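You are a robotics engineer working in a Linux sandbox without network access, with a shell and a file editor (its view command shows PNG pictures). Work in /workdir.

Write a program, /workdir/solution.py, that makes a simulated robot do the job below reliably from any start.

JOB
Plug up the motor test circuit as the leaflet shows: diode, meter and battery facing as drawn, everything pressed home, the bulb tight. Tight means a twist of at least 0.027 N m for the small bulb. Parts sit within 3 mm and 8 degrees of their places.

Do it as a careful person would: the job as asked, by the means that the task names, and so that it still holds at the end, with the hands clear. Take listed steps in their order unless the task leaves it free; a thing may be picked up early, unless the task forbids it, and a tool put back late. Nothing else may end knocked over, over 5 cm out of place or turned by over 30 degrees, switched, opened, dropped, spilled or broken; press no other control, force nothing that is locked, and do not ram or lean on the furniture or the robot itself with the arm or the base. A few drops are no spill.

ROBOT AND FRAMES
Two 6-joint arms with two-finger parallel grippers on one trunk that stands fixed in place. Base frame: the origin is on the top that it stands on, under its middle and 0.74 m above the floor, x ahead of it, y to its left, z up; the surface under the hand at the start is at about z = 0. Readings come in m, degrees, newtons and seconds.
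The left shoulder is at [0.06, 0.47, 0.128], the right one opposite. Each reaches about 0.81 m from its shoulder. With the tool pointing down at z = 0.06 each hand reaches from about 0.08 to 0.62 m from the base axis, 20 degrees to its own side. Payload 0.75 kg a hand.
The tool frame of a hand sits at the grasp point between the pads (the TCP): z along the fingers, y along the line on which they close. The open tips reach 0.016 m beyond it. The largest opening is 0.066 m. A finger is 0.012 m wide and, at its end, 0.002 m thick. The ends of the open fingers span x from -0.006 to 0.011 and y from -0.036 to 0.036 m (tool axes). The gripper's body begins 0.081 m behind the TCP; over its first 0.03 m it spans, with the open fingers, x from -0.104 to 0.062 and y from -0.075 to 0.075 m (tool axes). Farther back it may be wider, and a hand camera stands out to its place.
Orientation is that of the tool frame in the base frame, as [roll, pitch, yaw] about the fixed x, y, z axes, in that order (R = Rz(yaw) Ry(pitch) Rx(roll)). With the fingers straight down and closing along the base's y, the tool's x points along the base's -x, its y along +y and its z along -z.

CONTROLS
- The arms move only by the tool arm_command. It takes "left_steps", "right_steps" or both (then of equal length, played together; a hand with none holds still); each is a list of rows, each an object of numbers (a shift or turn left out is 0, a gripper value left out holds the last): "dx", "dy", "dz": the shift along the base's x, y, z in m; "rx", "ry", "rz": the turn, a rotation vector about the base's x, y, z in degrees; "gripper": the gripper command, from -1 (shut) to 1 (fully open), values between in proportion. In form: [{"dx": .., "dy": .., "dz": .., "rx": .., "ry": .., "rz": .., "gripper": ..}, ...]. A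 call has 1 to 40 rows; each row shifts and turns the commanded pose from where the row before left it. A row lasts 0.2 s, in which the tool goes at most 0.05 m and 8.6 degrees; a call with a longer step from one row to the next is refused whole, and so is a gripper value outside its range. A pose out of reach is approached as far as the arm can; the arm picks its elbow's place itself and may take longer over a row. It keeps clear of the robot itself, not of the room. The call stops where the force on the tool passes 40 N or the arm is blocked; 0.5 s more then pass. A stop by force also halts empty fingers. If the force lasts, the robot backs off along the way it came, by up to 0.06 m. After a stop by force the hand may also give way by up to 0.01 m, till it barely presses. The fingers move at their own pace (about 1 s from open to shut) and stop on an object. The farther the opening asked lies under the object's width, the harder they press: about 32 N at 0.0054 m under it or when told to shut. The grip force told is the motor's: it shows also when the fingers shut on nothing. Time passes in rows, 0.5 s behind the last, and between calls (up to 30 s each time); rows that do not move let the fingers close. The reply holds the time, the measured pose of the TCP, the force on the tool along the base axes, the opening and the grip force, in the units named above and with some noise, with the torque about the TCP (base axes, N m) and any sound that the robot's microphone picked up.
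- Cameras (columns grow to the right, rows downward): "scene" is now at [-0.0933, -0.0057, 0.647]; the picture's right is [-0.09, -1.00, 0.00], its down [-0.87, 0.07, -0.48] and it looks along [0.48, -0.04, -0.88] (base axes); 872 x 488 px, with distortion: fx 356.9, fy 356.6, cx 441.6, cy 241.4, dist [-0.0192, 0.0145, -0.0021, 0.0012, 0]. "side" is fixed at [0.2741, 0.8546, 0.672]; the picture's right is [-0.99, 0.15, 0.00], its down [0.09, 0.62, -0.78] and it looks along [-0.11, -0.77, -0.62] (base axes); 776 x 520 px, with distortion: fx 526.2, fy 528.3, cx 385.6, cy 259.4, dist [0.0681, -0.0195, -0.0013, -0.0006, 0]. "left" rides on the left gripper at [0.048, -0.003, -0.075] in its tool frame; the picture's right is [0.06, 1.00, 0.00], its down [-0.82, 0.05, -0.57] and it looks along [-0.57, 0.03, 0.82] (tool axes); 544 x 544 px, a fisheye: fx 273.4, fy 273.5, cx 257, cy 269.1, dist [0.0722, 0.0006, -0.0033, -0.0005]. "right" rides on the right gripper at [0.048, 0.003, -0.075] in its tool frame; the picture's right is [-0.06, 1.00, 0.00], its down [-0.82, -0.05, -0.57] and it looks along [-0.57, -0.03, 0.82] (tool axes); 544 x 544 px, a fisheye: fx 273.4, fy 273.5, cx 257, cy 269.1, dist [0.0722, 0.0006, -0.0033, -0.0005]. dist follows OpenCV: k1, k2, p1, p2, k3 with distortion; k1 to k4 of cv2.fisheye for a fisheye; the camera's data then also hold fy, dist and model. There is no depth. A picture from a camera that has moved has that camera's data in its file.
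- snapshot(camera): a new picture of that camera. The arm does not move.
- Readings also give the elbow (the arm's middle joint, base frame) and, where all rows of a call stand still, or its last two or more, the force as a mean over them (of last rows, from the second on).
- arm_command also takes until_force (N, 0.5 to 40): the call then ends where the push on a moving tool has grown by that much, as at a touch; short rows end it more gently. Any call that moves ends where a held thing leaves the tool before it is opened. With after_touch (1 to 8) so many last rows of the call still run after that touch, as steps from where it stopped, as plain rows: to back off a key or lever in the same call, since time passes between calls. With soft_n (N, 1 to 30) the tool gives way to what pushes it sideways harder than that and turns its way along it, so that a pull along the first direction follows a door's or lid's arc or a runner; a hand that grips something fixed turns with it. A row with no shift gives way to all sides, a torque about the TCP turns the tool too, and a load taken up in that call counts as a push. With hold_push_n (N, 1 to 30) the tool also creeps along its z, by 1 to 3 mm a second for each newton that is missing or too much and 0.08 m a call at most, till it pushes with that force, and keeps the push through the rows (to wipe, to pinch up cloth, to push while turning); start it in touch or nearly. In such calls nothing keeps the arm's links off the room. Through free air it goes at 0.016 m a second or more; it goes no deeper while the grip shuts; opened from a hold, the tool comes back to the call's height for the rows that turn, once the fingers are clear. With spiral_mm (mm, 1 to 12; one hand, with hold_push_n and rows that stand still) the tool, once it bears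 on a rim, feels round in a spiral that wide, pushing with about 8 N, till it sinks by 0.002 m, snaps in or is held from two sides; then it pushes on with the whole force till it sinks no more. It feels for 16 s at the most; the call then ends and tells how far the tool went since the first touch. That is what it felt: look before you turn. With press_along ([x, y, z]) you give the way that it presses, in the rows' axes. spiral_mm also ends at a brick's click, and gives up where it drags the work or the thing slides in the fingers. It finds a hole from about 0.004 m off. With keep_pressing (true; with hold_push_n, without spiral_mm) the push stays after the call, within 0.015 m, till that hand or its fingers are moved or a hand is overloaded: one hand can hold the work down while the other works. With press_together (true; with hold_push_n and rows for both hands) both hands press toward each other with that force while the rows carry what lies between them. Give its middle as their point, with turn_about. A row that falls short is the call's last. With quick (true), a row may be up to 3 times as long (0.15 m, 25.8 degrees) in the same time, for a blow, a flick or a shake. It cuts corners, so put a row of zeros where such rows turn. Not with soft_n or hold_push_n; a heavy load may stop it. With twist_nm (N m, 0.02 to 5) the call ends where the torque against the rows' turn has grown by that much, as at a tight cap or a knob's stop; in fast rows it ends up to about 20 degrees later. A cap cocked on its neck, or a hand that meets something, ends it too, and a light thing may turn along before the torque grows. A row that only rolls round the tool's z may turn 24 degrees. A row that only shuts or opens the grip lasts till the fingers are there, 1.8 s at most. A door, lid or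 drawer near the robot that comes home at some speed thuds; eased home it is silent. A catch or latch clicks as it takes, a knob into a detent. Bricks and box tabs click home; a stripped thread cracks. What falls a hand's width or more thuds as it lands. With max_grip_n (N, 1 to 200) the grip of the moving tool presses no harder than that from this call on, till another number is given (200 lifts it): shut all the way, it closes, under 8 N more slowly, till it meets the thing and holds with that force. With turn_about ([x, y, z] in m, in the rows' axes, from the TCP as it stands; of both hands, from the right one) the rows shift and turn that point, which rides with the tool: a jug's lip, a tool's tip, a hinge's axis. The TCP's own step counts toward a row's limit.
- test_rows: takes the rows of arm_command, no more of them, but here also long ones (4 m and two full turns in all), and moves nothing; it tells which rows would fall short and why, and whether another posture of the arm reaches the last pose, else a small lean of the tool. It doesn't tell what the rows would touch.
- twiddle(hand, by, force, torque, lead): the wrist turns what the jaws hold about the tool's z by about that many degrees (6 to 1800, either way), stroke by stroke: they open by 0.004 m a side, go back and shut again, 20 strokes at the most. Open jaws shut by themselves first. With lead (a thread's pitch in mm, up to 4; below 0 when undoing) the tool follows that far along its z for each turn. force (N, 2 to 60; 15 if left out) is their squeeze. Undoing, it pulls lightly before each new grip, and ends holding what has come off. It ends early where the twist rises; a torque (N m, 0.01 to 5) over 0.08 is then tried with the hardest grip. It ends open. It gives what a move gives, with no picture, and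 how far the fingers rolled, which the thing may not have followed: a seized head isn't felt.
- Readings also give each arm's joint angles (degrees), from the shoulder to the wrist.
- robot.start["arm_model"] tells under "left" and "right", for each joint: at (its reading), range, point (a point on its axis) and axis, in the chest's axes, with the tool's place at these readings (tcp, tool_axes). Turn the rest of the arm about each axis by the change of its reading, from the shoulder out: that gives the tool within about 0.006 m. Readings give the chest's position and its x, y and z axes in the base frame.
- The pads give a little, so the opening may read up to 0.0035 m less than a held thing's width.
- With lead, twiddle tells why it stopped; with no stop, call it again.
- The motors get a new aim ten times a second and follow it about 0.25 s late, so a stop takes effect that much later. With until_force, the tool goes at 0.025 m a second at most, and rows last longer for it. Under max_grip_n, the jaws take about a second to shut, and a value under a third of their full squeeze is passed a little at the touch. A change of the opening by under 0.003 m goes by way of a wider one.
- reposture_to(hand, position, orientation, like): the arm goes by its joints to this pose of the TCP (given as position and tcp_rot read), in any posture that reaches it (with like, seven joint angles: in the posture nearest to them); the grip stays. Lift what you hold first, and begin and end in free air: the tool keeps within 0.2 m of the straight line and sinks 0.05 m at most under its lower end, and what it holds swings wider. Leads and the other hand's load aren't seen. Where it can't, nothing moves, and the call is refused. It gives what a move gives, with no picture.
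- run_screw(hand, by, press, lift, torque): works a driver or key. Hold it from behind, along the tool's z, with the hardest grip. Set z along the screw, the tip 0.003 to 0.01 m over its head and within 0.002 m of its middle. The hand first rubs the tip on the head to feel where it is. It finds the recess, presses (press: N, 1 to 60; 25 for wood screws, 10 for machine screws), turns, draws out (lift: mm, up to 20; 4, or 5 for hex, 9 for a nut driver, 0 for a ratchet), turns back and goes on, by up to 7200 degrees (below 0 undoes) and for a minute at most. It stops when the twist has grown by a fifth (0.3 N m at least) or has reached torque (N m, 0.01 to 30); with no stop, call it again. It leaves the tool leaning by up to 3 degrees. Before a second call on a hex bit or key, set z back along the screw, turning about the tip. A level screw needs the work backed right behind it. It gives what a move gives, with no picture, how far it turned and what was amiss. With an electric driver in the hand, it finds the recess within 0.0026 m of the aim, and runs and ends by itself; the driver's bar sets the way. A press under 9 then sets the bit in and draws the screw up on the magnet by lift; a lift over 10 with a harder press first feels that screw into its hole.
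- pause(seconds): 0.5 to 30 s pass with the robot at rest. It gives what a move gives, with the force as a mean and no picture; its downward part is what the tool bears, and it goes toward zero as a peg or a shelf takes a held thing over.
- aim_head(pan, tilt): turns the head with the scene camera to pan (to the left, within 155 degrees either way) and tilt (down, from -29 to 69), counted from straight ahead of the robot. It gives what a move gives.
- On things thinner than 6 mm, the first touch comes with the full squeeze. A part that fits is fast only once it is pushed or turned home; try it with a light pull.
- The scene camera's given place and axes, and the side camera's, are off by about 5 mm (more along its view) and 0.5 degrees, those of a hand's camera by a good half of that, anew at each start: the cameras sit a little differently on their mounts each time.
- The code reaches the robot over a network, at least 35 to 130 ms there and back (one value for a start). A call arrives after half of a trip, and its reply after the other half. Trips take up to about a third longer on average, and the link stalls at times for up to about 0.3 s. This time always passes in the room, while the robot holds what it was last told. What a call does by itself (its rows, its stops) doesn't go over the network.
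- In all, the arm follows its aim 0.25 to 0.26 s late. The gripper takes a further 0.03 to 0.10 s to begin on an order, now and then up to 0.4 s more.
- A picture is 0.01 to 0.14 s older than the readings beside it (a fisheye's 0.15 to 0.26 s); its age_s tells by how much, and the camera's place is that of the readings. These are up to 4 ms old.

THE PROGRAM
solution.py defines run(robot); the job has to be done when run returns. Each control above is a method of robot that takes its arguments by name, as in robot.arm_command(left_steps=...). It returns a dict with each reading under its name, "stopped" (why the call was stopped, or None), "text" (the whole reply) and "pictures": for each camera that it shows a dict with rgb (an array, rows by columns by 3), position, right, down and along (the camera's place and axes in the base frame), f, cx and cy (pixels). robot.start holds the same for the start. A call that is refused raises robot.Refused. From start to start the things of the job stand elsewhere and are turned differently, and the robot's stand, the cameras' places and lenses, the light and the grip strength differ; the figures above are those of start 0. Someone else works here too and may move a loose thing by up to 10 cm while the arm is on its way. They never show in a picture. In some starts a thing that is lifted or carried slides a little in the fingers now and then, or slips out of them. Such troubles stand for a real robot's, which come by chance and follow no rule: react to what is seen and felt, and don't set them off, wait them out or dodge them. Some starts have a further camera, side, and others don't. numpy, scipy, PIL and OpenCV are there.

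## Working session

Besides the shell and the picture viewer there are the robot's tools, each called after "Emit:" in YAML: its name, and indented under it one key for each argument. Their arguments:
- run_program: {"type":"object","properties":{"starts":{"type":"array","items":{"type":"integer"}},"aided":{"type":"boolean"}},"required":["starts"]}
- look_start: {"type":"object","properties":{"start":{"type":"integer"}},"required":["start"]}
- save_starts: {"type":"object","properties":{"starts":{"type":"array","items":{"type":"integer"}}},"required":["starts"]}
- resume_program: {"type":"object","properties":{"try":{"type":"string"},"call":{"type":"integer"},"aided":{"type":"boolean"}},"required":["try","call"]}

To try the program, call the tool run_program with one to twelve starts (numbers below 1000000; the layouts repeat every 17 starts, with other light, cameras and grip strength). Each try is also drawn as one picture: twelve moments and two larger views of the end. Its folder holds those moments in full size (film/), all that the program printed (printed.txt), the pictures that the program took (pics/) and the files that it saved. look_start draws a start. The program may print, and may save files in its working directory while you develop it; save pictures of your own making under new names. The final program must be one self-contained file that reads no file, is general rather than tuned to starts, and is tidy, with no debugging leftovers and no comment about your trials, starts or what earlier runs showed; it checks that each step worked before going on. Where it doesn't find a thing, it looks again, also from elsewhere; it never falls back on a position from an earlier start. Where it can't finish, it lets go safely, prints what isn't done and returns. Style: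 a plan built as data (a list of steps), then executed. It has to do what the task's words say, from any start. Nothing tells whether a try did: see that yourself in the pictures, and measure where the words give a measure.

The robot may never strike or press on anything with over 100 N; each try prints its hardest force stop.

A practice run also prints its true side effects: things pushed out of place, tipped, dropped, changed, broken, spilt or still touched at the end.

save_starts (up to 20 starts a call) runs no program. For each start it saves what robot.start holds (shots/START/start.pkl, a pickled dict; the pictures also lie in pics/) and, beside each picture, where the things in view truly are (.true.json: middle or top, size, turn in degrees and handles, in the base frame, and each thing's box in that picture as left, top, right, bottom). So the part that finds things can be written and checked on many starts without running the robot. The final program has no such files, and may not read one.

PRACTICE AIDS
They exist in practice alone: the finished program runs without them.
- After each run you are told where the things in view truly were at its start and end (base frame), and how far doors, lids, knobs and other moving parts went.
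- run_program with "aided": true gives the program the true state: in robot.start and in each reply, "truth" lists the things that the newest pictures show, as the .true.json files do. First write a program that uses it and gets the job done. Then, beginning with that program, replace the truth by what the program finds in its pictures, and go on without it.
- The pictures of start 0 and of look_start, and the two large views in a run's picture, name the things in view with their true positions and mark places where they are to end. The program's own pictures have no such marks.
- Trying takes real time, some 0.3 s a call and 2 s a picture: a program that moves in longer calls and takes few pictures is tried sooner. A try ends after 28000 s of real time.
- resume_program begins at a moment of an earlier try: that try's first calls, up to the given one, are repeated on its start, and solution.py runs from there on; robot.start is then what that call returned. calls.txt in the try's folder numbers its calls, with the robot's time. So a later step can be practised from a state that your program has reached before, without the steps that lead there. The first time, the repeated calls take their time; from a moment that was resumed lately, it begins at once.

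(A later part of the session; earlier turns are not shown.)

```bash
cd /workdir; ls; ls dev dev/src; wc -l dev/src/*; cat dev/src/10_head* dev/src/20_body* dev/src/30_parts*
```

```text
data
dev
pics
runs
shots
solution.py
start0
v
dev:
__pycache__
basic.py
bd0.py
boot.py
build.py
cal0.py
cal1.py
calls.py
cam0.py
crops.py
dbg.py
drv.py
ds.py
ev1.py
evcal.py
evcal2.py
evcal3.py
evplan.py
evreach.py
evsv.py
evsv2.py
head.txt
idle.py
kin.py
resid.py
sag.py
sag2.py
sag3.py
sag4.py
sheet.py
sol.py
src
src_old1
stiff.py
sv.py
t1.py
t2.py
t3.py
t4.py
t5.py
tips.py
trace.py
x.py
x2.py

dev/src:
10_head.py
20_body.py
30_parts.py
35_hand.py
40_vision.py
50_arm.py
55_calib.py
58_survey.py
60_space.py
70_grasp.py
75_scout.py
80_job.py
90_plan.py
  121 dev/src/10_head.py
  191 dev/src/20_body.py
  106 dev/src/30_parts.py
   37 dev/src/35_hand.py
  399 dev/src/40_vision.py
  205 dev/src/50_arm.py
  153 dev/src/55_calib.py
   50 dev/src/58_survey.py
  123 dev/src/60_space.py
  211 dev/src/70_grasp.py
  135 dev/src/75_scout.py
  205 dev/src/80_job.py
   68 dev/src/90_plan.py
 2004 total
"""Plugs up the motor test circuit in the order of its leaflet.

The arms are first calibrated against the sockets of the board.  Each part is then found by
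its colour, measured by fitting its model to pictures of the hand cameras, picked up, passed
from hand to hand until it is held the right way up, set in its place and pressed home.
Poses are 4 x 4 matrices in the bench frame: the table top under the middle of the board,
x ahead, y to the left, z up.  Lengths are in metres, those of the models in millimetres.
"""
import copy
import itertools
from contextlib import contextmanager
from dataclasses import dataclass, field
from functools import cache, cached_property

import cv2
import numpy as np
from scipy.ndimage import gaussian_filter
from scipy.optimize import least_squares
from scipy.spatial import ConvexHull
from scipy.spatial.transform import Rotation

MM = 0.001
DEG = np.pi / 180
HANDS = ("left", "right")
OTHER = {"left": "right", "right": "left"}
X, Y, Z = np.eye(3)
inverse = np.linalg.inv


class Setback(Exception):
    """Something did not go as meant; the step can be begun again."""


# ---------------------------------------------------------------- poses

def turn(vector):
    return cv2.Rodrigues(np.asarray(vector, float))[0]


def turn_vector(rotation):
    return Rotation.from_matrix(rotation[:3, :3]).as_rotvec()


def pose(rotation=np.eye(3), place=(0, 0, 0)):
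    matrix = np.eye(4)
    matrix[:3, :3], matrix[:3, 3] = rotation, place
    return matrix


def shift(places):
    matrices = np.zeros(np.shape(places)[:-1] + (4, 4)) + np.eye(4)
    matrices[..., :3, 3] = places
    return matrices


def apply(matrices, points):
    origins = matrices[..., None, :3, 3] if matrices.ndim > 2 else matrices[:3, 3]
    return points @ np.swapaxes(matrices[..., :3, :3], -1, -2) + origins


def about(axis, angles):
    """The poses turned by each of the angles about the x, y or z axis."""
    matrices = np.zeros(np.shape(angles) + (4, 4)) + np.eye(4)
    i, j = (np.argmax(axis) + 1) % 3, (np.argmax(axis) + 2) % 3
    matrices[..., i, i] = matrices[..., j, j] = np.cos(angles)
    matrices[..., j, i], matrices[..., i, j] = np.sin(angles), -np.sin(angles)
    return matrices


def products(*choices):
    """All products of one pose out of each of the choices, in their order."""
    poses = np.eye(4)[None]
    for choice in choices:
        poses = (poses[:, None] @ np.reshape(choice, (1, -1, 4, 4))).reshape(-1, 4, 4)
    return poses


def unit(vectors):
    return vectors / np.maximum(np.linalg.norm(vectors, axis=-1, keepdims=True), 1e-12)


def axes_from(z, y):
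    """The rotation with this z axis, and its y axis as near to the given one as can be."""
    z = unit(np.asarray(z, float))
    y = unit(y - z * (y @ z))
    return np.array([np.cross(y, z), y, z]).T


def nudge(vector):
    """The pose of a shift (first three numbers) and a turn (last three)."""
    return pose(turn(vector[3:]), vector[:3])


def as_vector(matrix):
    return np.r_[matrix[:3, 3], turn_vector(matrix)]


def angle(a, b):
    return np.arccos(np.clip((np.sum(a[:3, :3] * b[:3, :3]) - 1) / 2, -1, 1))


def distance(a, b):
    return np.linalg.norm(a[:3, 3] - b[:3, 3])


def between(a, b, share):
    rotation = turn(share * turn_vector(b[:3, :3] @ a[:3, :3].T)) @ a[:3, :3]
    return pose(rotation, a[:3, 3] + share * (b[:3, 3] - a[:3, 3]))


def sphere(count):
    """Directions spread evenly all round."""
    z = 1 - (2 * np.arange(count) + 1) / count
    around = np.arange(count) * np.pi * (3 - np.sqrt(5))
    return np.c_[np.sqrt(1 - z * z) * np.cos(around), np.sqrt(1 - z * z) * np.sin(around), z]


def lattice(*axes):
    return np.stack(np.meshgrid(*axes, indexing="ij"), -1).reshape(-1, len(axes))


# ---------------------------------------------------------------- solid models

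@dataclass
class Piece:
    """A convex solid: a stack of rings of corners, anticlockwise and from the bottom up."""
    rings: np.ndarray
    colour: str = ""
    bevel: float = 0.0


def stack(*floors, colour="", bevel=0.0):
    rings = [[(x, y, z) for x, y in outline] for outline, z in floors]
    return Piece(np.array(rings, float) * MM, colour, bevel * MM)


def prism(outline, bottom, top, colour="", bevel=0.0):
    return stack((outline, bottom), (outline, top), colour=colour, bevel=bevel)


def rectangle(length, width, x=0.0, y=0.0):
    return [(x + i * length / 2, y + j * width / 2) for i, j in ((-1, -1), (1, -1), (1, 1), (-1, 1))]


def box(length, width, bottom, top, colour="", x=0.0, y=0.0, bevel=0.0):
    return prism(rectangle(length, width, x, y), bottom, top, colour, bevel)


def lathe(profile, colour="", x=0.0, y=0.0, sides=16):
    around = (np.arange(sides) + 0.5) * 2 * np.pi / sides
    rings = [np.c_[x + r * np.cos(around), y + r * np.sin(around), np.full(sides, z)] for r, z in profile]
    return Piece(np.array(rings) * MM, colour)


def mark(outline, level, colour="white"):
    return prism(outline, level, level + 0.1, colour)


def moved(piece, matrix):
    return Piece(apply(matrix, piece.rings), piece.colour, piece.bevel)


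SIGHTS = sphere(300)


class Solid:
    """A union of convex pieces, given by the planes of their faces and each piece's first face."""

    def __init__(self, normals, levels, firsts):
        self.normals, self.levels, self.firsts = normals, levels, firsts

    def gaps(self, points):
        """How far the points lie outside the solid; below zero inside."""
        heights = self.normals @ points.reshape(-1, 3).T - self.levels[:, None]
        tops = [heights[a:b].max(0) for a, b in zip(self.firsts, [*self.firsts[1:], None])]
        return np.min(tops, 0).reshape(points.shape[:-1])

    def hits(self, eye, points, margin=0.0):
        """Where the rays from the eye enter each piece, as a share of the way to the points."""
        slopes = (points - eye) @ self.normals.T
        shares = (self.levels + margin - self.normals @ eye) / np.where(slopes == 0, 1e-12, slopes)
        enter = np.maximum.reduceat(np.where(slopes < 0, shares, -np.inf), self.firsts, axis=-1)
        leave = np.minimum.reduceat(np.where(slopes >= 0, shares, np.inf), self.firsts, axis=-1)
        return np.where((enter < leave) & (leave > 0), enter, np.inf)

    def at(self, place):
        normals = self.normals @ place[:3, :3].T
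        return Solid(normals, self.levels + normals @ place[:3, 3], self.firsts)

    def near(self, point, radius):
        """Those of the pieces that come within the radius of the point, and at least one."""
        gaps = np.maximum.reduceat(self.normals @ point - self.levels, self.firsts)
        counts = np.diff([*self.firsts, len(self.levels)])
        keep = gaps <= max(radius, gaps.min())
        faces = np.repeat(keep, counts)
        return Solid(self.normals[faces], self.levels[faces], np.cumsum(counts[keep]) - counts[keep])


def joined(solids):
    starts = np.cumsum([0] + [len(solid.levels) for solid in solids])
    return Solid(np.vstack([solid.normals for solid in solids]), np.hstack([solid.levels for solid in solids]),
                 np.hstack([solid.firsts + start for solid, start in zip(solids, starts)]))


class Body(Solid):
    """A solid with colours, and with points strewn over its edges and faces."""

    def __init__(self, *pieces, spacing=1.5 * MM):
        self.pieces, self.spacing = pieces, spacing
        self.faces = [(index, corners) for index, piece in enumerate(pieces) for corners in self.facets(piece)]
        normals = unit(np.array([np.cross(c, np.roll(c, -1, 0)).sum(0) for _, c in self.faces]))
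        super().__init__(normals, np.array([np.max(c @ n) for (_, c), n in zip(self.faces, normals)]),
                         np.searchsorted([index for index, _ in self.faces], np.arange(len(pieces))))
        self.corners = np.vstack([piece.rings.reshape(-1, 3) for piece in pieces])
        self.colours = np.array([piece.colour for piece in pieces] + [""])
        self.bevels = np.array([piece.bevel for piece in pieces])
        self.middle = (self.corners.min(0) + self.corners.max(0)) / 2
        self.radius = np.linalg.norm(self.corners - self.middle, axis=1).max()

    @staticmethod
    def facets(piece):
        rings = piece.rings
        yield rings[0, ::-1]
        yield rings[-1]
        for low, high in zip(rings, rings[1:]):
            for i in range(len(low)):
                yield np.array([low[i - 1], low[i], high[i], high[i - 1]])

    def first_piece(self, eye, points):
        """The piece that the eye sees in the direction of each point, or -1."""
        shares = self.hits(eye, points)
        return np.where(np.isfinite(shares.min(-1)), shares.argmin(-1), -1)

    @cached_property
    def cloud(self):
        """Points all over the body, to test it against other solids."""
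        return np.vstack([self.corners, self.edges[0], self.skin[0]])

    @cached_property
    def edges(self):
        """Points on the edges: place, direction, the two faces' normals, piece and length."""
        waiting, rows = {}, []
        for (index, corners), normal in zip(self.faces, self.normals):
            for a, b in zip(corners, np.roll(corners, -1, 0)):
                other = waiting.pop((index, b.tobytes(), a.tobytes()), None)
                length = np.linalg.norm(b - a)
                if other is None:
                    waiting[index, a.tobytes(), b.tobytes()] = normal
                elif length > 0.3 * MM:
                    count = max(1, round(length / self.spacing))
                    rows += [np.r_[a + (b - a) * (i + 0.5) / count, (b - a) / length, normal, other, index,
                                   length / count] for i in range(count)]
        rows = np.array(rows)
        return rows[:, 0:3], rows[:, 3:6], rows[:, 6:9], rows[:, 9:12], rows[:, 12].astype(int), rows[:, 13]

    def outline(self, eye):
        """The edges seen from the eye: points, outward directions, whether on a rim, lengths, colours."""
        points, along, first, second, piece, length = self.edges
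        sight = unit(points - eye)
        facing = np.sum(first * sight, 1), np.sum(second * sight, 1)
        rim = (facing[0] < 0) != (facing[1] < 0)
        fold = (np.maximum(*facing) < -0.12) & (np.sum(first * second, 1) < 0.6)
        across = np.cross(along, sight)
        slant = np.linalg.norm(across, axis=1)
        keep = (rim | fold) & (slant > 0.3)
        points, piece, rim, ridge, length = (a[keep] for a in (points, piece, rim, first + second, length * slant))
        out = unit(across[keep] * np.sum(across[keep] * ridge, 1, keepdims=True))
        bevel = self.bevels[piece, None]
        points = points + bevel * (np.where(rim[:, None], out, unit(ridge)) - 1.25 * ridge)
        inner, outer = (self.first_piece(eye, points + side * out) for side in (-0.45 * MM, 0.45 * MM + bevel))
        keep = (inner == piece) & np.where(rim, self.colours[outer] != self.colours[piece], outer == piece)
        return points[keep], out[keep], rim[keep], length[keep] / MM, self.colours[piece[keep]]

    @cached_property
    def skin(self):
        """Points on the open faces: place, normal, piece and area."""
        rows = []
        for index, piece in enumerate(self.pieces):
            fans = [(c[0], c[i], c[i + 1]) for j, c in self.faces if j == index for i in range(1, len(c) - 1)]
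            a, b, c = np.array(fans).transpose(1, 0, 2)
            normals = np.cross(b - a, c - a)
            areas = np.linalg.norm(normals, axis=1) / 2
            count = int(np.clip(areas.sum() / (2 * self.spacing) ** 2, 24, 320))
            k = np.arange(count) + 0.5
            fan = np.searchsorted(np.cumsum(areas), k * areas.sum() / count)
            u, v = k * 0.754878 % 1, k * 0.569840 % 1
            u, v = np.where(u + v > 1, [1 - u, 1 - v], [u, v])[..., None]
            places = a[fan] + u * (b - a)[fan] + v * (c - a)[fan]
            rows.append(np.c_[places, unit(normals[fan]), np.full(count, index), np.full(count, areas.sum() / count)])
        rows = np.vstack(rows)
        rows = rows[self.gaps(rows[:, :3] + 0.05 * MM * rows[:, 3:6]) > 0]
        return rows[:, 0:3], rows[:, 3:6], rows[:, 6].astype(int), rows[:, 7]

    @cached_property
    def exposure(self):
        """For each of the SIGHTS, the area that each point of the skin shows."""
        places, normals, _, areas = self.skin
        free = [self.hits(self.middle + 0.15 * d, places + 0.05 * MM * normals).min(1) > 0.9999 for d in SIGHTS]
        return (np.maximum(SIGHTS @ normals.T, 0) * areas / MM ** 2 * free).astype(np.float32)

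    @cached_property
    def sketches(self):
        """For each of the SIGHTS, some points of the outline with outward directions and weights."""
        rows = []
        for direction in SIGHTS:
            points, out, rim, length, colour = self.outline(self.middle + 0.15 * direction)
            weight = np.cumsum(length * np.where(rim, 1, 0.5) * np.where(colour == "steel", 0.7, 1))
            chosen = np.searchsorted(weight, (np.arange(80) + 0.5) * weight[-1] / 80)
            rows.append(np.c_[points[chosen], out[chosen], np.full(80, weight[-1] / 80)])
        return np.float32(rows)


# ---------------------------------------------------------------- the parts

@dataclass(eq=False)
class Kind:
    """A sort of part.  Its origin is in the middle of the face on which it sits, z up."""
    name: str
    body: Body
    core: np.ndarray
    symmetry: int = 2
    squeeze: float = 200

    @property
    def colour(self):
        return self.body.pieces[0].colour

    @property
    def chief_colours(self):
        return {"meter": ("teal", "white"), "battery": ("orange", "label")}.get(self.name, (self.colour,))

    @property
    def reach(self):
        return np.linalg.norm(self.body.corners - self.core, axis=1).max()

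    @property
    def girth(self):
        """The mean size of the first and chief piece."""
        return max(np.ptp(self.body.pieces[0].rings, axis=(0, 1)).mean(), self.body.radius * 0.7)

    @cached_property
    def attitudes(self):
        """Rotations that cover all ways in which the part can lie."""
        spins = np.arange(0, 360 / self.symmetry, 18) if self.symmetry else [0]
        return np.array([axes_from(d, Z) @ turn(spin * DEG * Z) for d in sphere(130) for spin in spins])

    @cached_property
    def resting(self):
        """The rotations in which the part can lie on a level surface."""
        ups = [X, Z, -Z]
        if self.symmetry:
            hull = ConvexHull(self.body.corners)
            a, b, c = hull.points[hull.simplices].transpose(1, 0, 2)
            areas = np.linalg.norm(np.cross(b - a, c - a), axis=1) / 2
            ups += [-X, Y, -Y]
            for i in np.argsort(-areas):
                up = -hull.equations[i, :3]
                if areas[i] > 150 * MM ** 2 and abs(up[0]) < 0.1 and np.max(np.array(ups) @ up) < np.cos(4 * DEG):
                    ups.append(up)
        return np.array([turn(yaw * DEG * Z) @ axes_from(up, np.roll(up, 1) + 0.1).T
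                         for up in ups for yaw in range(0, 360, 10 if self.symmetry or up[0] else 360)])


def plug(name, length, width, height, colour, *more, symmetry=2, core=None):
    pins = [lathe([(0.7, -13.8), (1.75, -11), (1.75, 0)], "steel", x=x, sides=10) for x in (-9.5, 9.5)]
    body = Body(box(length, width, 0, height, colour, bevel=0.8), *pins, *more)
    return Kind(name, body, (core or height / 2) * MM * Z, symmetry)


def blade(bearing):
    around = np.arange(14) * 2 * np.pi / 14
    outline = np.c_[18.9 + 15.5 * np.cos(around), 12.1 * np.sin(around) * (1 + 0.1 * np.cos(around))]
    return moved(prism(outline, -0.4, 0.4, "lime"), about(Z, bearing * DEG) @ shift(3.75 * MM * Z) @ about(X, 20 * DEG))


LINK = plug("link", 32, 14, 22, "black", mark(rectangle(26, 1.4), 22))
DIODE = plug("diode", 36, 20, 22, "blue", mark(rectangle(9, 1.8, x=-10.5), 22),
             mark([(-6, -6.5), (5, 0), (-6, 6.5)], 22), mark(rectangle(2.6, 13, x=6.3), 22),
             mark(rectangle(7.4, 1.8, x=11.3), 22), symmetry=1)
RESISTOR = plug("resistor", 36, 20, 22, "purple", mark(rectangle(16, 8), 22),
                mark(rectangle(7, 1.8, x=-11.5), 22), mark(rectangle(7, 1.8, x=11.5), 22))
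FUSE = plug("fuse", 36, 20, 22, "green", mark(rectangle(30, 1.8), 22),
            *[mark(rectangle(16, 1.4, y=y), 22) for y in (-3.6, 3.6)],
            *[mark(rectangle(1.4, 5.8, x=x), 22) for x in (-7.3, 7.3)])
METER = plug("meter", 46, 34, 24, "teal", mark(rectangle(40.5, 21, y=3.7), 24), symmetry=1)
HOLDER = plug("bulb holder", 36, 20, 14, "white", lathe([(7, 14), (7, 26)], "brass"))
CONTROL = plug("speed control", 36, 30, 20, "yellow", lathe([(3, 20), (3, 29), (1.8, 32)], "steel", sides=12))
MOTOR = plug("motor", 38, 34, 14, "red", lathe([(14, 14), (14, 52)], "steel", sides=24),
             lathe([(5, 52), (5, 54)], "steel", sides=12), lathe([(1, 54), (1, 66)], "steel", sides=8))
BATTERY = plug("battery", 56, 30, 12, "orange", box(45, 26, 12, 29, "label", x=-1.5, bevel=1.0),
               mark(rectangle(12.6, 24.6, x=-17.1), 29, "black"), mark(rectangle(2.4, 24.6, x=19.2), 29, "black"),
               lathe([(5.6, 29), (5.6, 29.1)], "cream", x=11.5, y=-4.2),
               *[box(3.4, 7, 17, 24, "steel", x=22.7, y=y) for y in (-6.3, 6.3)], symmetry=1, core=13)
BULB = Kind("bulb", Body(lathe([(7.5, 0), (7.7, 9), (6.6, 14.5), (3.2, 19)], "cream", sides=20),
                         lathe([(3, -9), (4.2, -7.5), (4.2, 0)], "steel", sides=12)), 9 * MM * Z, 0, 12)
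KNOB = Kind("knob", Body(lathe([(10.9, 0), (10.9, 13), (9.9, 15)], "black", sides=24),
                         lathe([(7.7, 15), (7.7, 15.1)], "steel", sides=24)), 7.5 * MM * Z, 0)
PROPELLER = Kind("propeller", Body(lathe([(5, 0), (5, 8.5), (3.5, 10.5)], "lime"), *map(blade, (0, 120, 240))),
                 5 * MM * Z, 3)
# From the easiest to tell apart to the hardest.
KINDS = [METER, CONTROL, RESISTOR, BATTERY, MOTOR, PROPELLER, FUSE, DIODE, HOLDER, BULB, LINK, KNOB]

# ---------------------------------------------------------------- the bench

BOARD_TOP = 36 * MM
SOCKETS = lattice([56, 0, -56], [108, 36, -36, -108], [36]).reshape(3, 4, 3) * MM
BLOCKS = lattice([90, 20, -50], [-320, -230, 230, 320], [28]) * MM
FIXTURE = Body(box(290, 740, -20, 12, x=-13), box(180, 300, 0, 36), box(192, 84, 0, 26), box(60, 314, 0, 26),
               *[box(22, 40, 0, z, x=x, y=y) for x, y, z in BLOCKS / MM],
               lathe([(11, 0), (11, 26)], x=-120, y=230, sides=8), box(3000, 3000, -100, 0))
# The leaflet on its stand, and a keep-out bank for whatever lies on either side of it.
BACKDROP = Body(stack((rectangle(215, 430, x=272), 0), (rectangle(55, 430, x=345), 275)),
                stack((rectangle(270, 1300, x=365), 0), (rectangle(240, 1300, x=380), 110)))
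# The camera's pole and the feet of the arms, in the robot's base frame.
STANDS = Body(lathe([(55, 0), (55, 25)], sides=8), lathe([(25, 0), (25, 700)], sides=8),
              *[lathe([(r, 0), (r, top)], x=60, y=y, sides=8) for y in (-470, 470) for r, top in ((110, 8), (72, 165))])
```

```bash
cd /workdir; cat dev/src/35_hand* dev/src/40_vision*
```

```text
# ---------------------------------------------------------------- the hands

WIDEST = 66 * MM
TIP = np.array([2.75, 0, 16]) * MM
TIP_WIDTH = 11.5 * MM


def finger(side):
    """A finger in the tool's frame, with the hand shut: a wedge that grows from its tip."""
    sections = ((-45, -10, 23, 24), (16, -3, 8.5, 2))
    wedge = stack(*[(rectangle(high - low, thick, (low + high) / 2, side * thick / 2), z)
                    for z, low, high, thick in sections])
    return Body(wedge, box(46, 26, -81, -42, x=11, y=side * 13), spacing=4 * MM)


FINGERS = {side: finger(side) for side in (-1, 1)}
PALM = Body(box(70, 150, -125, -78, x=5), box(106, 56, -135, -78, x=-53), box(34, 36, -110, -65, x=47),
            box(90, 90, -235, -125), spacing=14 * MM)
LIMB = Body(box(70, 70, 40, 335), spacing=35 * MM)


def finger_solid(opening):
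    return joined([body.at(shift(side * opening / 2 * Y)) for side, body in FINGERS.items()])


def hand_solid(opening):
    return joined([finger_solid(opening), PALM])


def finger_cloud(opening):
    return np.vstack([body.cloud + side * opening / 2 * Y for side, body in FINGERS.items()])


def hand_cloud(opening):
    return np.vstack([finger_cloud(opening), PALM.cloud])


# ---------------------------------------------------------------- pictures

# Means of log(red / green), log(blue / green) and log(brightness / the board's), then the
# spreads in saturation, in hue and in brightness.
COLOURS = {
    "black": ((0.015, -0.01, -1.14), (0.08, 0.025, 0.23)),
    "white": ((0.005, -0.01, -0.03), (0.05, 0.02, 0.27)),
    "steel": ((0.005, -0.01, -0.45), (0.1, 0.04, 0.36)),
    "brass": ((0.12, -0.33, -0.52), (0.08, 0.03, 0.36)),
    "cream": ((0.03, -0.12, -0.17), (0.04, 0.018, 0.26)),
    "blue": ((-0.3, 0.36, -0.85), (0.16, 0.04, 0.26)),
    "purple": ((0.21, 0.42, -0.8), (0.13, 0.04, 0.3)),
    "green": ((-0.44, -0.33, -0.75), (0.15, 0.06, 0.24)),
    "lime": ((-0.55, -0.46, -0.58), (0.11, 0.035, 0.22)),
    "teal": ((-0.47, 0.0, -0.65), (0.16, 0.05, 0.24)),
    "yellow": ((0.18, -0.82, -0.58), (0.18, 0.04, 0.25)),
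    "red": ((0.68, -0.06, -0.96), (0.18, 0.06, 0.3)),
    "orange": ((0.54, -0.39, -0.6), (0.13, 0.04, 0.24)),
    "label": ((0.49, -0.38, -0.54), (0.28, 0.07, 0.3)),
}


def tones(rgb):
    red, green, blue = np.log(np.moveaxis(rgb, -1, 0) + 0.07)
    return np.stack([red - green, blue - green, np.log(rgb.mean(-1) + 0.07)], -1)


def density(tone, colour):
    mean, spread = (np.float32(v) for v in COLOURS[colour])
    c, s = unit(mean[:2])
    squares = np.sum(((tone - mean) @ np.float32([[c, -s, 0], [s, c, 0], [0, 0, 1]]) / spread) ** 2, -1)
    return (1 + squares / 8) ** -5.5 / (14 * spread.prod())


def commonness(tone, around):
    """How common each pixel's colour is among the pixels around."""
    low, step, count = np.array([-1.1, -1.3, -2.2]), np.array([0.04, 0.04, 0.06]), 56
    cells = np.clip((tone - low) / step, 0, count - 1).astype(int) @ [count * count, count, 1]
    tally = np.bincount(cells[around], minlength=count ** 3).reshape((count,) * 3).astype(np.float32)
    return np.float32(gaussian_filter(tally, 0.7).ravel()[cells] / max(around.sum(), 1) / step.prod() + 0.3)


def colour_odds(tone, usual, colour):
    return np.float32(np.minimum(np.log(density(tone, colour) / usual + 0.05), 3))


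def sample(image, places):
    """The image's values at these (column, row) places."""
    rows = np.float32(places).reshape(len(places), -1, 2)
    return cv2.remap(image, rows, None, cv2.INTER_LINEAR).reshape(places.shape[:-1] + image.shape[2:])


class View:
    """A picture, the pose of its camera and the solids that may be in the way of it."""

    def __init__(self, picture, camera, white, blockers=(), slack=0.7 * MM):
        self.rgb, self.camera, self.white = picture["rgb"], camera, np.float32(white)
        self.blockers, self.slack = blockers, slack
        self.focus = np.array([picture["f"], picture.get("fy", picture["f"])])
        self.centre = np.array([picture["cx"], picture["cy"]])
        self.bend = np.r_[picture.get("dist", ()), np.zeros(5)]
        self.fisheye = picture.get("model") == "fisheye"

    @property
    def eye(self):
        return self.camera[:3, 3]

    def pixels(self, points, camera=None):
        x, y, z = np.moveaxis(apply(inverse(self.camera if camera is None else camera), points), -1, 0)
        k = self.bend
        if self.fisheye:
            radius = np.maximum(np.hypot(x, y), 1e-9)
            off = np.arctan2(radius, z)
            gain = off * np.polyval([k[3], k[2], k[1], k[0], 1], off * off) / radius
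            u, v = x * gain, y * gain
        else:
            x, y = x / np.maximum(z, 1e-3), y / np.maximum(z, 1e-3)
            square = x * x + y * y
            gain = np.polyval([k[4], k[1], k[0], 1], square)
            u = x * gain + 2 * k[2] * x * y + k[3] * (square + 2 * x * x)
            v = y * gain + 2 * k[3] * x * y + k[2] * (square + 2 * y * y)
        return np.stack([u, v], -1) * self.focus + self.centre

    def shows(self, points, margin=1.0 * MM):
        """Whether the points lie in the picture with nothing known in front of them."""
        pixels = self.pixels(points)
        free = np.all((pixels > 3) & (pixels < np.array(self.rgb.shape[1::-1]) - 4), -1)
        free &= unit(points - self.eye) @ self.camera[:3, 2] > np.cos((53 if self.fisheye else 60) * DEG)
        for solid in self.blockers:
            free &= solid.hits(self.eye, points, margin).min(-1) > 1
        return free

    def colours(self, points):
        """The colours seen at a grid of points, the board's white being 1."""
        return cv2.remap(self.rgb, self.pixels(points).astype(np.float32), None, cv2.INTER_CUBIC) / self.white

    def grid_shows(self, points, stride, margin=2 * MM):
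        free = self.shows(points[stride // 2::stride, stride // 2::stride], margin).astype(np.uint8)
        return cv2.resize(free, points.shape[1::-1], interpolation=cv2.INTER_NEAREST) > 0


class Patch:
    """The part of a view round a point, as a plain camera aimed at that point would show it."""
    PITCH = 0.33 * MM

    def __init__(self, view, point, radius):
        self.view = view
        self.frame = pose(axes_from(point - view.eye, view.camera[:3, 1]), view.eye)
        depth = np.linalg.norm(point - view.eye)
        self.focus = depth / self.PITCH
        self.half = int((radius + 22 * MM) / self.PITCH)
        steps = np.arange(-self.half, self.half + 1) * self.PITCH
        across, down = np.meshgrid(steps, steps)
        points = apply(self.frame, np.stack([across, down, np.full_like(down, depth)], -1))
        rgb = view.colours(points)
        self.light = cv2.GaussianBlur(rgb ** 2.2, (0, 0), 0.7)
        self.free = view.grid_shows(points, 5)
        self.tone = tones(cv2.GaussianBlur(rgb, (0, 0), 1.0))
        self.usual = commonness(self.tone, self.free & (np.hypot(across, down) > radius + 3 * MM))
        self.known = {}

    def odds(self, colour):
        """For each pixel, the log odds that it shows this colour and not the surroundings."""
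        if colour not in self.known:
            self.known[colour] = colour_odds(self.tone, self.usual, colour) * self.free
        return self.known[colour]

    @cached_property
    def edge_odds(self):
        """For eight directions, one image under the other: the log odds of an edge near each pixel."""
        light = cv2.GaussianBlur(self.light, (0, 0), 0.8)
        gx, gy = (cv2.Sobel(light, cv2.CV_32F, *order, scale=0.25) for order in ((1, 0), (0, 1)))
        slope = np.sqrt(np.sum(gx * gx + gy * gy, -1))
        way = 0.5 * np.arctan2(2 * np.sum(gx * gy, -1), np.sum(gx * gx - gy * gy, -1))
        here = np.indices(slope.shape)[::-1].transpose(1, 2, 0)
        step = np.stack([np.cos(way), np.sin(way)], -1)
        peak = (slope >= sample(slope, here + step)) & (slope > sample(slope, here - step))
        contrast = slope / (2.6 * light.mean(-1) + 0.05)
        strength = peak * contrast ** 2 / (contrast ** 2 + 0.1 ** 2)
        near = [cv2.GaussianBlur(np.float32(strength * np.cos(way - k * np.pi / 8) ** 12), (0, 0), 2.6) for k in range(8)]
        return np.vstack([np.log(0.3 + 5 * np.minimum(6.5 * n, 1)) * self.free for n in near])

    def blobs(self, kind):
        """For each pixel, how much of the part's chief colours lies round it."""
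        odds = np.maximum.reduce([self.odds(colour) for colour in kind.chief_colours])
        return cv2.GaussianBlur(np.clip(odds, -1, 2), (0, 0), kind.girth / 3 / self.PITCH)

    def pixels(self, local):
        return local[..., :2] * (float(self.focus) / local[..., 2:]) + self.half


# ---------------------------------------------------------------- measuring a part

def quick_scores(body, patches, rotations, places, moves=np.zeros((1, 3)), edges=True, stride=1):
    """How well the body agrees with the pictures, for many poses and many shifts of each."""
    points, _, piece, _ = (a[::stride] for a in body.skin)
    colours = body.colours[piece]
    scores = np.zeros((len(rotations), len(moves)), np.float32)
    for patch in patches:
        toward = np.einsum("nji,nj->ni", rotations, patch.view.eye - places) - body.middle
        sight = np.argmax(toward @ SIGHTS.T, 1)
        local = inverse(patch.frame)
        turned, origins = np.float32(local[:3, :3] @ rotations).transpose(0, 2, 1), np.float32(apply(local, places))
        slides = np.float32(patch.pixels(origins.mean(0) + moves @ local[:3, :3].T) - patch.pixels(origins.mean(0)))
        pixels = patch.pixels(np.float32(points) @ turned + origins[:, None])
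        areas = 0.06 * stride * body.exposure[sight, ::stride]
        layers = [(patch.odds(c), pixels[:, colours == c], areas[:, colours == c]) for c in set(colours)]
        if edges:
            sketch = body.sketches[sight]
            pixels = patch.pixels(sketch[..., :3] @ turned + origins[:, None])
            out = sketch[..., 3:6] @ turned
            pixels[..., 1] += np.round(np.arctan2(out[..., 1], out[..., 0]) * 8 / np.pi) % 8 * len(patch.free)
            layers.append((patch.edge_odds, pixels, sketch[..., 6]))
        for image, pixels, weights in layers:
            for i, slide in enumerate(slides):
                scores[:, i] += np.einsum("ij,ij->i", sample(image, pixels + slide), weights)
    return scores / len(patches)


class Outline:
    """The edges that a body in a given pose shows in a patch, and the edges found near them."""

    def __init__(self, body, place, patch, offset, reach):
        self.patch = patch
        outline = body.outline(apply(inverse(place), patch.view.eye))
        shown = patch.view.shows(apply(place, outline[0]))
        self.points, out, self.rim, self.length, self.colour = (a[shown] for a in outline)
        if shown.any():
            self.search(place, out, offset, reach)

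    def search(self, place, out, offset, reach):
        patch = self.patch
        local = inverse(patch.frame) @ place
        self.start = patch.pixels(apply(local, self.points)) + offset
        along = patch.pixels(apply(local, self.points + 0.3 * MM * out)) + offset - self.start
        self.normal = unit(along)
        steps = np.arange(-reach - 2, reach + 3)
        lines = self.start[:, None] + steps[:, None] * self.normal[:, None]
        side = self.normal[:, None, ::-1] * [1, -1]
        light = sum(sample(patch.light, lines + k * side) for k in (-1.5, 0, 1.5)) / 3
        slope = np.linalg.norm(light[:, 2:] - light[:, :-2], axis=-1)
        before, here, after = slope[:, :-2], slope[:, 1:-1], slope[:, 2:]
        peak = (here >= before) & (here > after)
        self.places = steps[2:-2] + peak * (before - after) / np.minimum(2 * (before - 2 * here + after), -1e-9)
        contrast = here / (2.6 * light[:, 2:-2].mean(-1) + 0.05)
        self.strength = peak * contrast ** 2 / (contrast ** 2 + np.where(self.rim, 0.12, 0.08)[:, None] ** 2)
        for colour in set(self.colour):
            these = self.colour == colour
            chance = 1 / (1 + np.exp(-sample(patch.odds(colour), lines[these])))
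            inside, outside = chance[:, :-4], chance[:, 4:]
            fitting = np.where(self.rim[these, None], (0.15 + inside) * (1.3 - outside), inside * outside)
            self.strength[these] *= np.minimum(fitting, 1) if colour not in ("steel", "label") else 0.3 + 0.5 * fitting

    def misses(self, place, offset):
        """How far each edge found lies from the body's edge, in pixels, and the body's points."""
        seen = apply(inverse(self.patch.frame) @ place, self.points)
        now = np.sum((self.patch.pixels(seen) + offset - self.start) * self.normal, 1)
        return self.places - now[:, None], seen

    def pull(self, place, offset, blur, pivot):
        """Rows of the least squares problem in a shift and a turn about the pivot."""
        misses, seen = self.misses(place, offset)
        weights = self.strength * np.exp(-0.5 * (misses / blur) ** 2)
        total = weights.sum(1)
        target = (weights * misses).sum(1) / (total + 1e-9)
        gradient = np.c_[self.normal, -np.sum(self.normal * seen[:, :2], 1) / seen[:, 2]]
        gradient = (gradient * self.patch.focus / seen[:, 2:]) @ self.patch.frame[:3, :3].T
        rows = np.c_[gradient, np.cross(apply(place, self.points) - pivot, gradient), self.normal]
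        return rows, target, total / (total + 0.15) * self.length * np.where(self.rim, 1, 0.5) / (blur ** 2 * 2)

    def support(self, place, offset):
        """The log odds that these edges are there, and the share of the outline that was found."""
        misses, _ = self.misses(place, offset)
        found = np.max(self.strength * np.exp(-0.5 * (misses / 1.3) ** 2), 1)
        floor = np.where(self.rim & ~np.isin(self.colour, ("steel", "label")), 0.25, 0.6)
        rim = self.length * self.rim
        return self.length @ np.log(floor + 5 * found), rim @ np.minimum(found / 0.3, 1), rim.sum()


@dataclass
class Fit:
    place: np.ndarray
    score: float = -np.inf
    share: float = 0.0
    length: float = 0.0


LOOSE = np.diag(np.r_[[1 / (8 * MM)] * 3, [1 / (25 * DEG)] * 3] ** 2)
COARSE = ((14, (6, 5, 4)), (9, (3.5, 3, 2.2)))
FINE = ((6, (2.2, 1.8, 1.4)), (4, (1.2, 1.0, 1.0)))


def fit_edges(kind, patches, place, stages=COARSE + FINE, belief=None):
    """Draws a pose onto the edges in the pictures.  A belief is a pose and its firmness."""
    body = kind.body
    expected, firmness = belief or (place, LOOSE)
    offsets = np.zeros((len(patches), 2))
    size = 6 + offsets.size
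    outlines = []
    for reach, blurs in stages:
        outlines = [(i, Outline(body, place, patch, offsets[i], reach)) for i, patch in enumerate(patches)]
        outlines = [(i, outline) for i, outline in outlines if len(outline.points)]
        for blur in blurs:
            pivot = apply(place, kind.core)
            error = np.r_[apply(expected, kind.core) - pivot, turn_vector(expected @ inverse(place))]
            normal, right = np.zeros((size, size)), np.zeros(size)
            normal[:6, :6], right[:6] = firmness, firmness @ error
            for i, patch in enumerate(patches):
                own = [6 + 2 * i, 7 + 2 * i]
                normal[own, own] = (Patch.PITCH / patch.view.slack) ** 2
                right[own] = -normal[own, own] * offsets[i]
            for i, outline in outlines:
                rows, target, weight = outline.pull(place, offsets[i], blur, pivot)
                own = np.r_[:6, 6 + 2 * i, 7 + 2 * i]
                normal[np.ix_(own, own)] += rows.T * weight @ rows
                right[own] += rows.T * weight @ target
            step = np.linalg.solve(normal, right)
            place = shift(pivot) @ nudge(step[:6]) @ shift(-pivot) @ place
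            offsets += step[6:].reshape(-1, 2)
    if not outlines:
        return Fit(place)
    odds, found, length = np.sum([outline.support(place, offsets[i]) for i, outline in outlines], 0)
    strain = sum(np.sum((o * Patch.PITCH / p.view.slack) ** 2) for o, p in zip(offsets, patches))
    colours = quick_scores(body, patches, place[None, :3, :3], place[None, :3, 3], edges=False)[0, 0]
    return Fit(place, (odds - 2 * strain) / len(patches) + colours, found / max(length, 1), length / len(patches))


def alike(kind, a, b, limit):
    """Whether two rotations differ by less than the limit, but for the part's symmetry."""
    if not kind.symmetry:
        return a[:3, 2] @ b[:3, 2] > np.cos(limit)
    return any(angle(a, b[:3, :3] @ turn(2 * np.pi * i / kind.symmetry * Z)) < limit for i in range(kind.symmetry))


def floor_cost(kind, place):
    """A penalty for a pose in which the part would sink into the bench or float above it."""
    gap = FIXTURE.gaps(apply(place, kind.body.corners)).min()
    return min(1.2 * max(abs(gap) / MM - 2, 0) ** 2, 60)


def floors_near(point):
    """The heights of the surfaces that a part near this point may lie on."""
    spots = point * [1, 1, 0] + lattice([-0.015, 0, 0.015], [-0.015, 0, 0.015], [0])
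    return {round(1 - FIXTURE.hits(spot + Z, spot[None]).min(), 4) for spot in spots}


def best_shifts(kind, patches, rotations, places, moves):
    scores = quick_scores(kind.body, patches, rotations, places, moves, stride=3)
    return rotations, places + moves[scores.argmax(1)], scores.max(1)


def distinct(kind, rotations, places, scores, count):
    starts = []
    for i in np.argsort(-scores):
        if not any(alike(kind, rotations[i], start, 24 * DEG) for start in starts):
            starts.append(pose(rotations[i], places[i]))
        if len(starts) == count:
            break
    return starts


def settled(kind, patches, fit):
    """The fit with the part flat on the bench, if the pictures allow that."""
    ups = kind.resting[:, 2]
    up = unit(fit.place[2, :3] * [1, 1, 0]) if not kind.symmetry and abs(fit.place[2, 2]) < 0.3 else \
        ups[np.argmax(ups @ fit.place[2, :3])]
    core = apply(fit.place, kind.core)
    flat = shift(core) @ pose(turn(np.cross(fit.place[:3, :3] @ up, Z))) @ shift(-core) @ fit.place
    gap = min((apply(flat, kind.body.corners)[:, 2].min() - floor for floor in floors_near(core)), key=abs)
    if up @ fit.place[2, :3] < np.cos(14 * DEG) or abs(gap) > 7 * MM:
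        return fit
    flat = shift(-gap * Z) @ flat
    level = fit_edges(kind, patches, flat, COARSE[1:] + FINE, (flat, firmness(np.eye(4), (8, 8, 0.25), (0.3, 0.3, 25))))
    level.score += 20
    return max(fit, level, key=lambda f: f.score)


def resting_poses(kind, patches, point, steps):
    """For each way in which the part can lie flat near the point: its rotation, best place and score."""
    lowest = np.min(kind.body.corners @ kind.resting[:, 2].T, 0)
    found = []
    for floor in floors_near(point):
        places = np.c_[point[:2] - (kind.resting @ kind.core)[:, :2], floor - lowest]
        found.append(best_shifts(kind, patches, kind.resting, places, lattice(steps, steps, [0])))
    return [np.concatenate(column) for column in zip(*found)]


def search_pose(kind, views, point):
    """The best fit of a part that lies somewhere near this point in any attitude."""
    core = kind.core
    patches = [Patch(view, point, kind.reach) for view in views]
    steps = np.arange(-12, 13, 2) * MM
    starts = distinct(kind, *resting_poses(kind, patches, point, steps), 6)
    points = point + lattice(steps, steps, steps)
    points = points[FIXTURE.gaps(points) > 3 * MM]
    blob = points[np.argmax(sum(sample(p.blobs(kind), p.pixels(apply(inverse(p.frame), points))) for p in patches))]
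    rotations, places = kind.attitudes, blob - kind.attitudes @ core
    for keep, step in ((500, 3.5 * MM), (150, 2.5 * MM), (None, 1.2 * MM)):
        moves = step * (lattice(*[[-1, 0, 1]] * 3) if len(rotations) < 600 else np.r_[np.eye(3), -np.eye(3), [0 * Z]])
        rotations, places, scores = best_shifts(kind, patches, rotations, places, moves)
        best = np.argsort(-scores)[:keep]
        rotations, places, scores = rotations[best], places[best], scores[best]
    starts += distinct(kind, rotations, places, scores, 6)
    fits = [fit_edges(kind, patches, start, COARSE[1:] + FINE) for start in starts]
    best = max(fits, key=lambda fit: fit.score - floor_cost(kind, fit.place))
    quarters = [turn(k * 90 * DEG * axis) for axis in np.eye(3) for k in (1, 2, 3)]
    fits += [fit_edges(kind, patches, best.place @ shift(core) @ pose(q) @ shift(-core)) for q in quarters
             if not alike(kind, np.eye(3), q, DEG)]
    fits = sorted(fits, key=lambda fit: floor_cost(kind, fit.place) - fit.score)[:6]
    fits = [settled(kind, patches, fit) for fit in fits]
    for fit in fits:
        fit.score -= floor_cost(kind, fit.place)
    return max(fits, key=lambda fit: fit.score)


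def firmness(frame, shifts, turns):
    """The firmness of a belief with these spreads, in mm and degrees, along the axes of a frame."""
    axes = np.kron(np.eye(2), frame[:3, :3])
    return axes @ np.diag(1 / np.r_[np.multiply(shifts, MM), np.multiply(turns, DEG)] ** 2) @ axes.T


def refit(kind, views, place, firm):
    """The fit of a part that is believed, so firmly, to be in this pose."""
    patches = [Patch(view, apply(place, kind.core), kind.reach) for view in views]
    return fit_edges(kind, patches, place, belief=(place, firm))


def search_grip(kind, view, tool, place):
    """The best fit of a held part that may have slid and turned between the fingers since it had this pose."""
    patches = [Patch(view, apply(place, kind.core), kind.reach + 8 * MM)]
    pivot = tool @ shift(TIP - 6 * MM * Z)
    poses = pivot @ about(Y, np.arange(-60, 61, 6) * DEG) @ inverse(pivot) @ place
    steps = np.arange(-12, 13, 2) * MM
    found = best_shifts(kind, patches, poses[:, :3, :3], poses[:, :3, 3], lattice(steps, [0], steps) @ tool[:3, :3].T)
    firm = firmness(tool, (3, 1, 3), (2, 8, 2))
    fits = [fit_edges(kind, patches, start, belief=(start, firm)) for start in [place, *distinct(kind, *found, 2)]]
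    return max(fits, key=lambda fit: fit.score + 10 * (fit is fits[0]))
```

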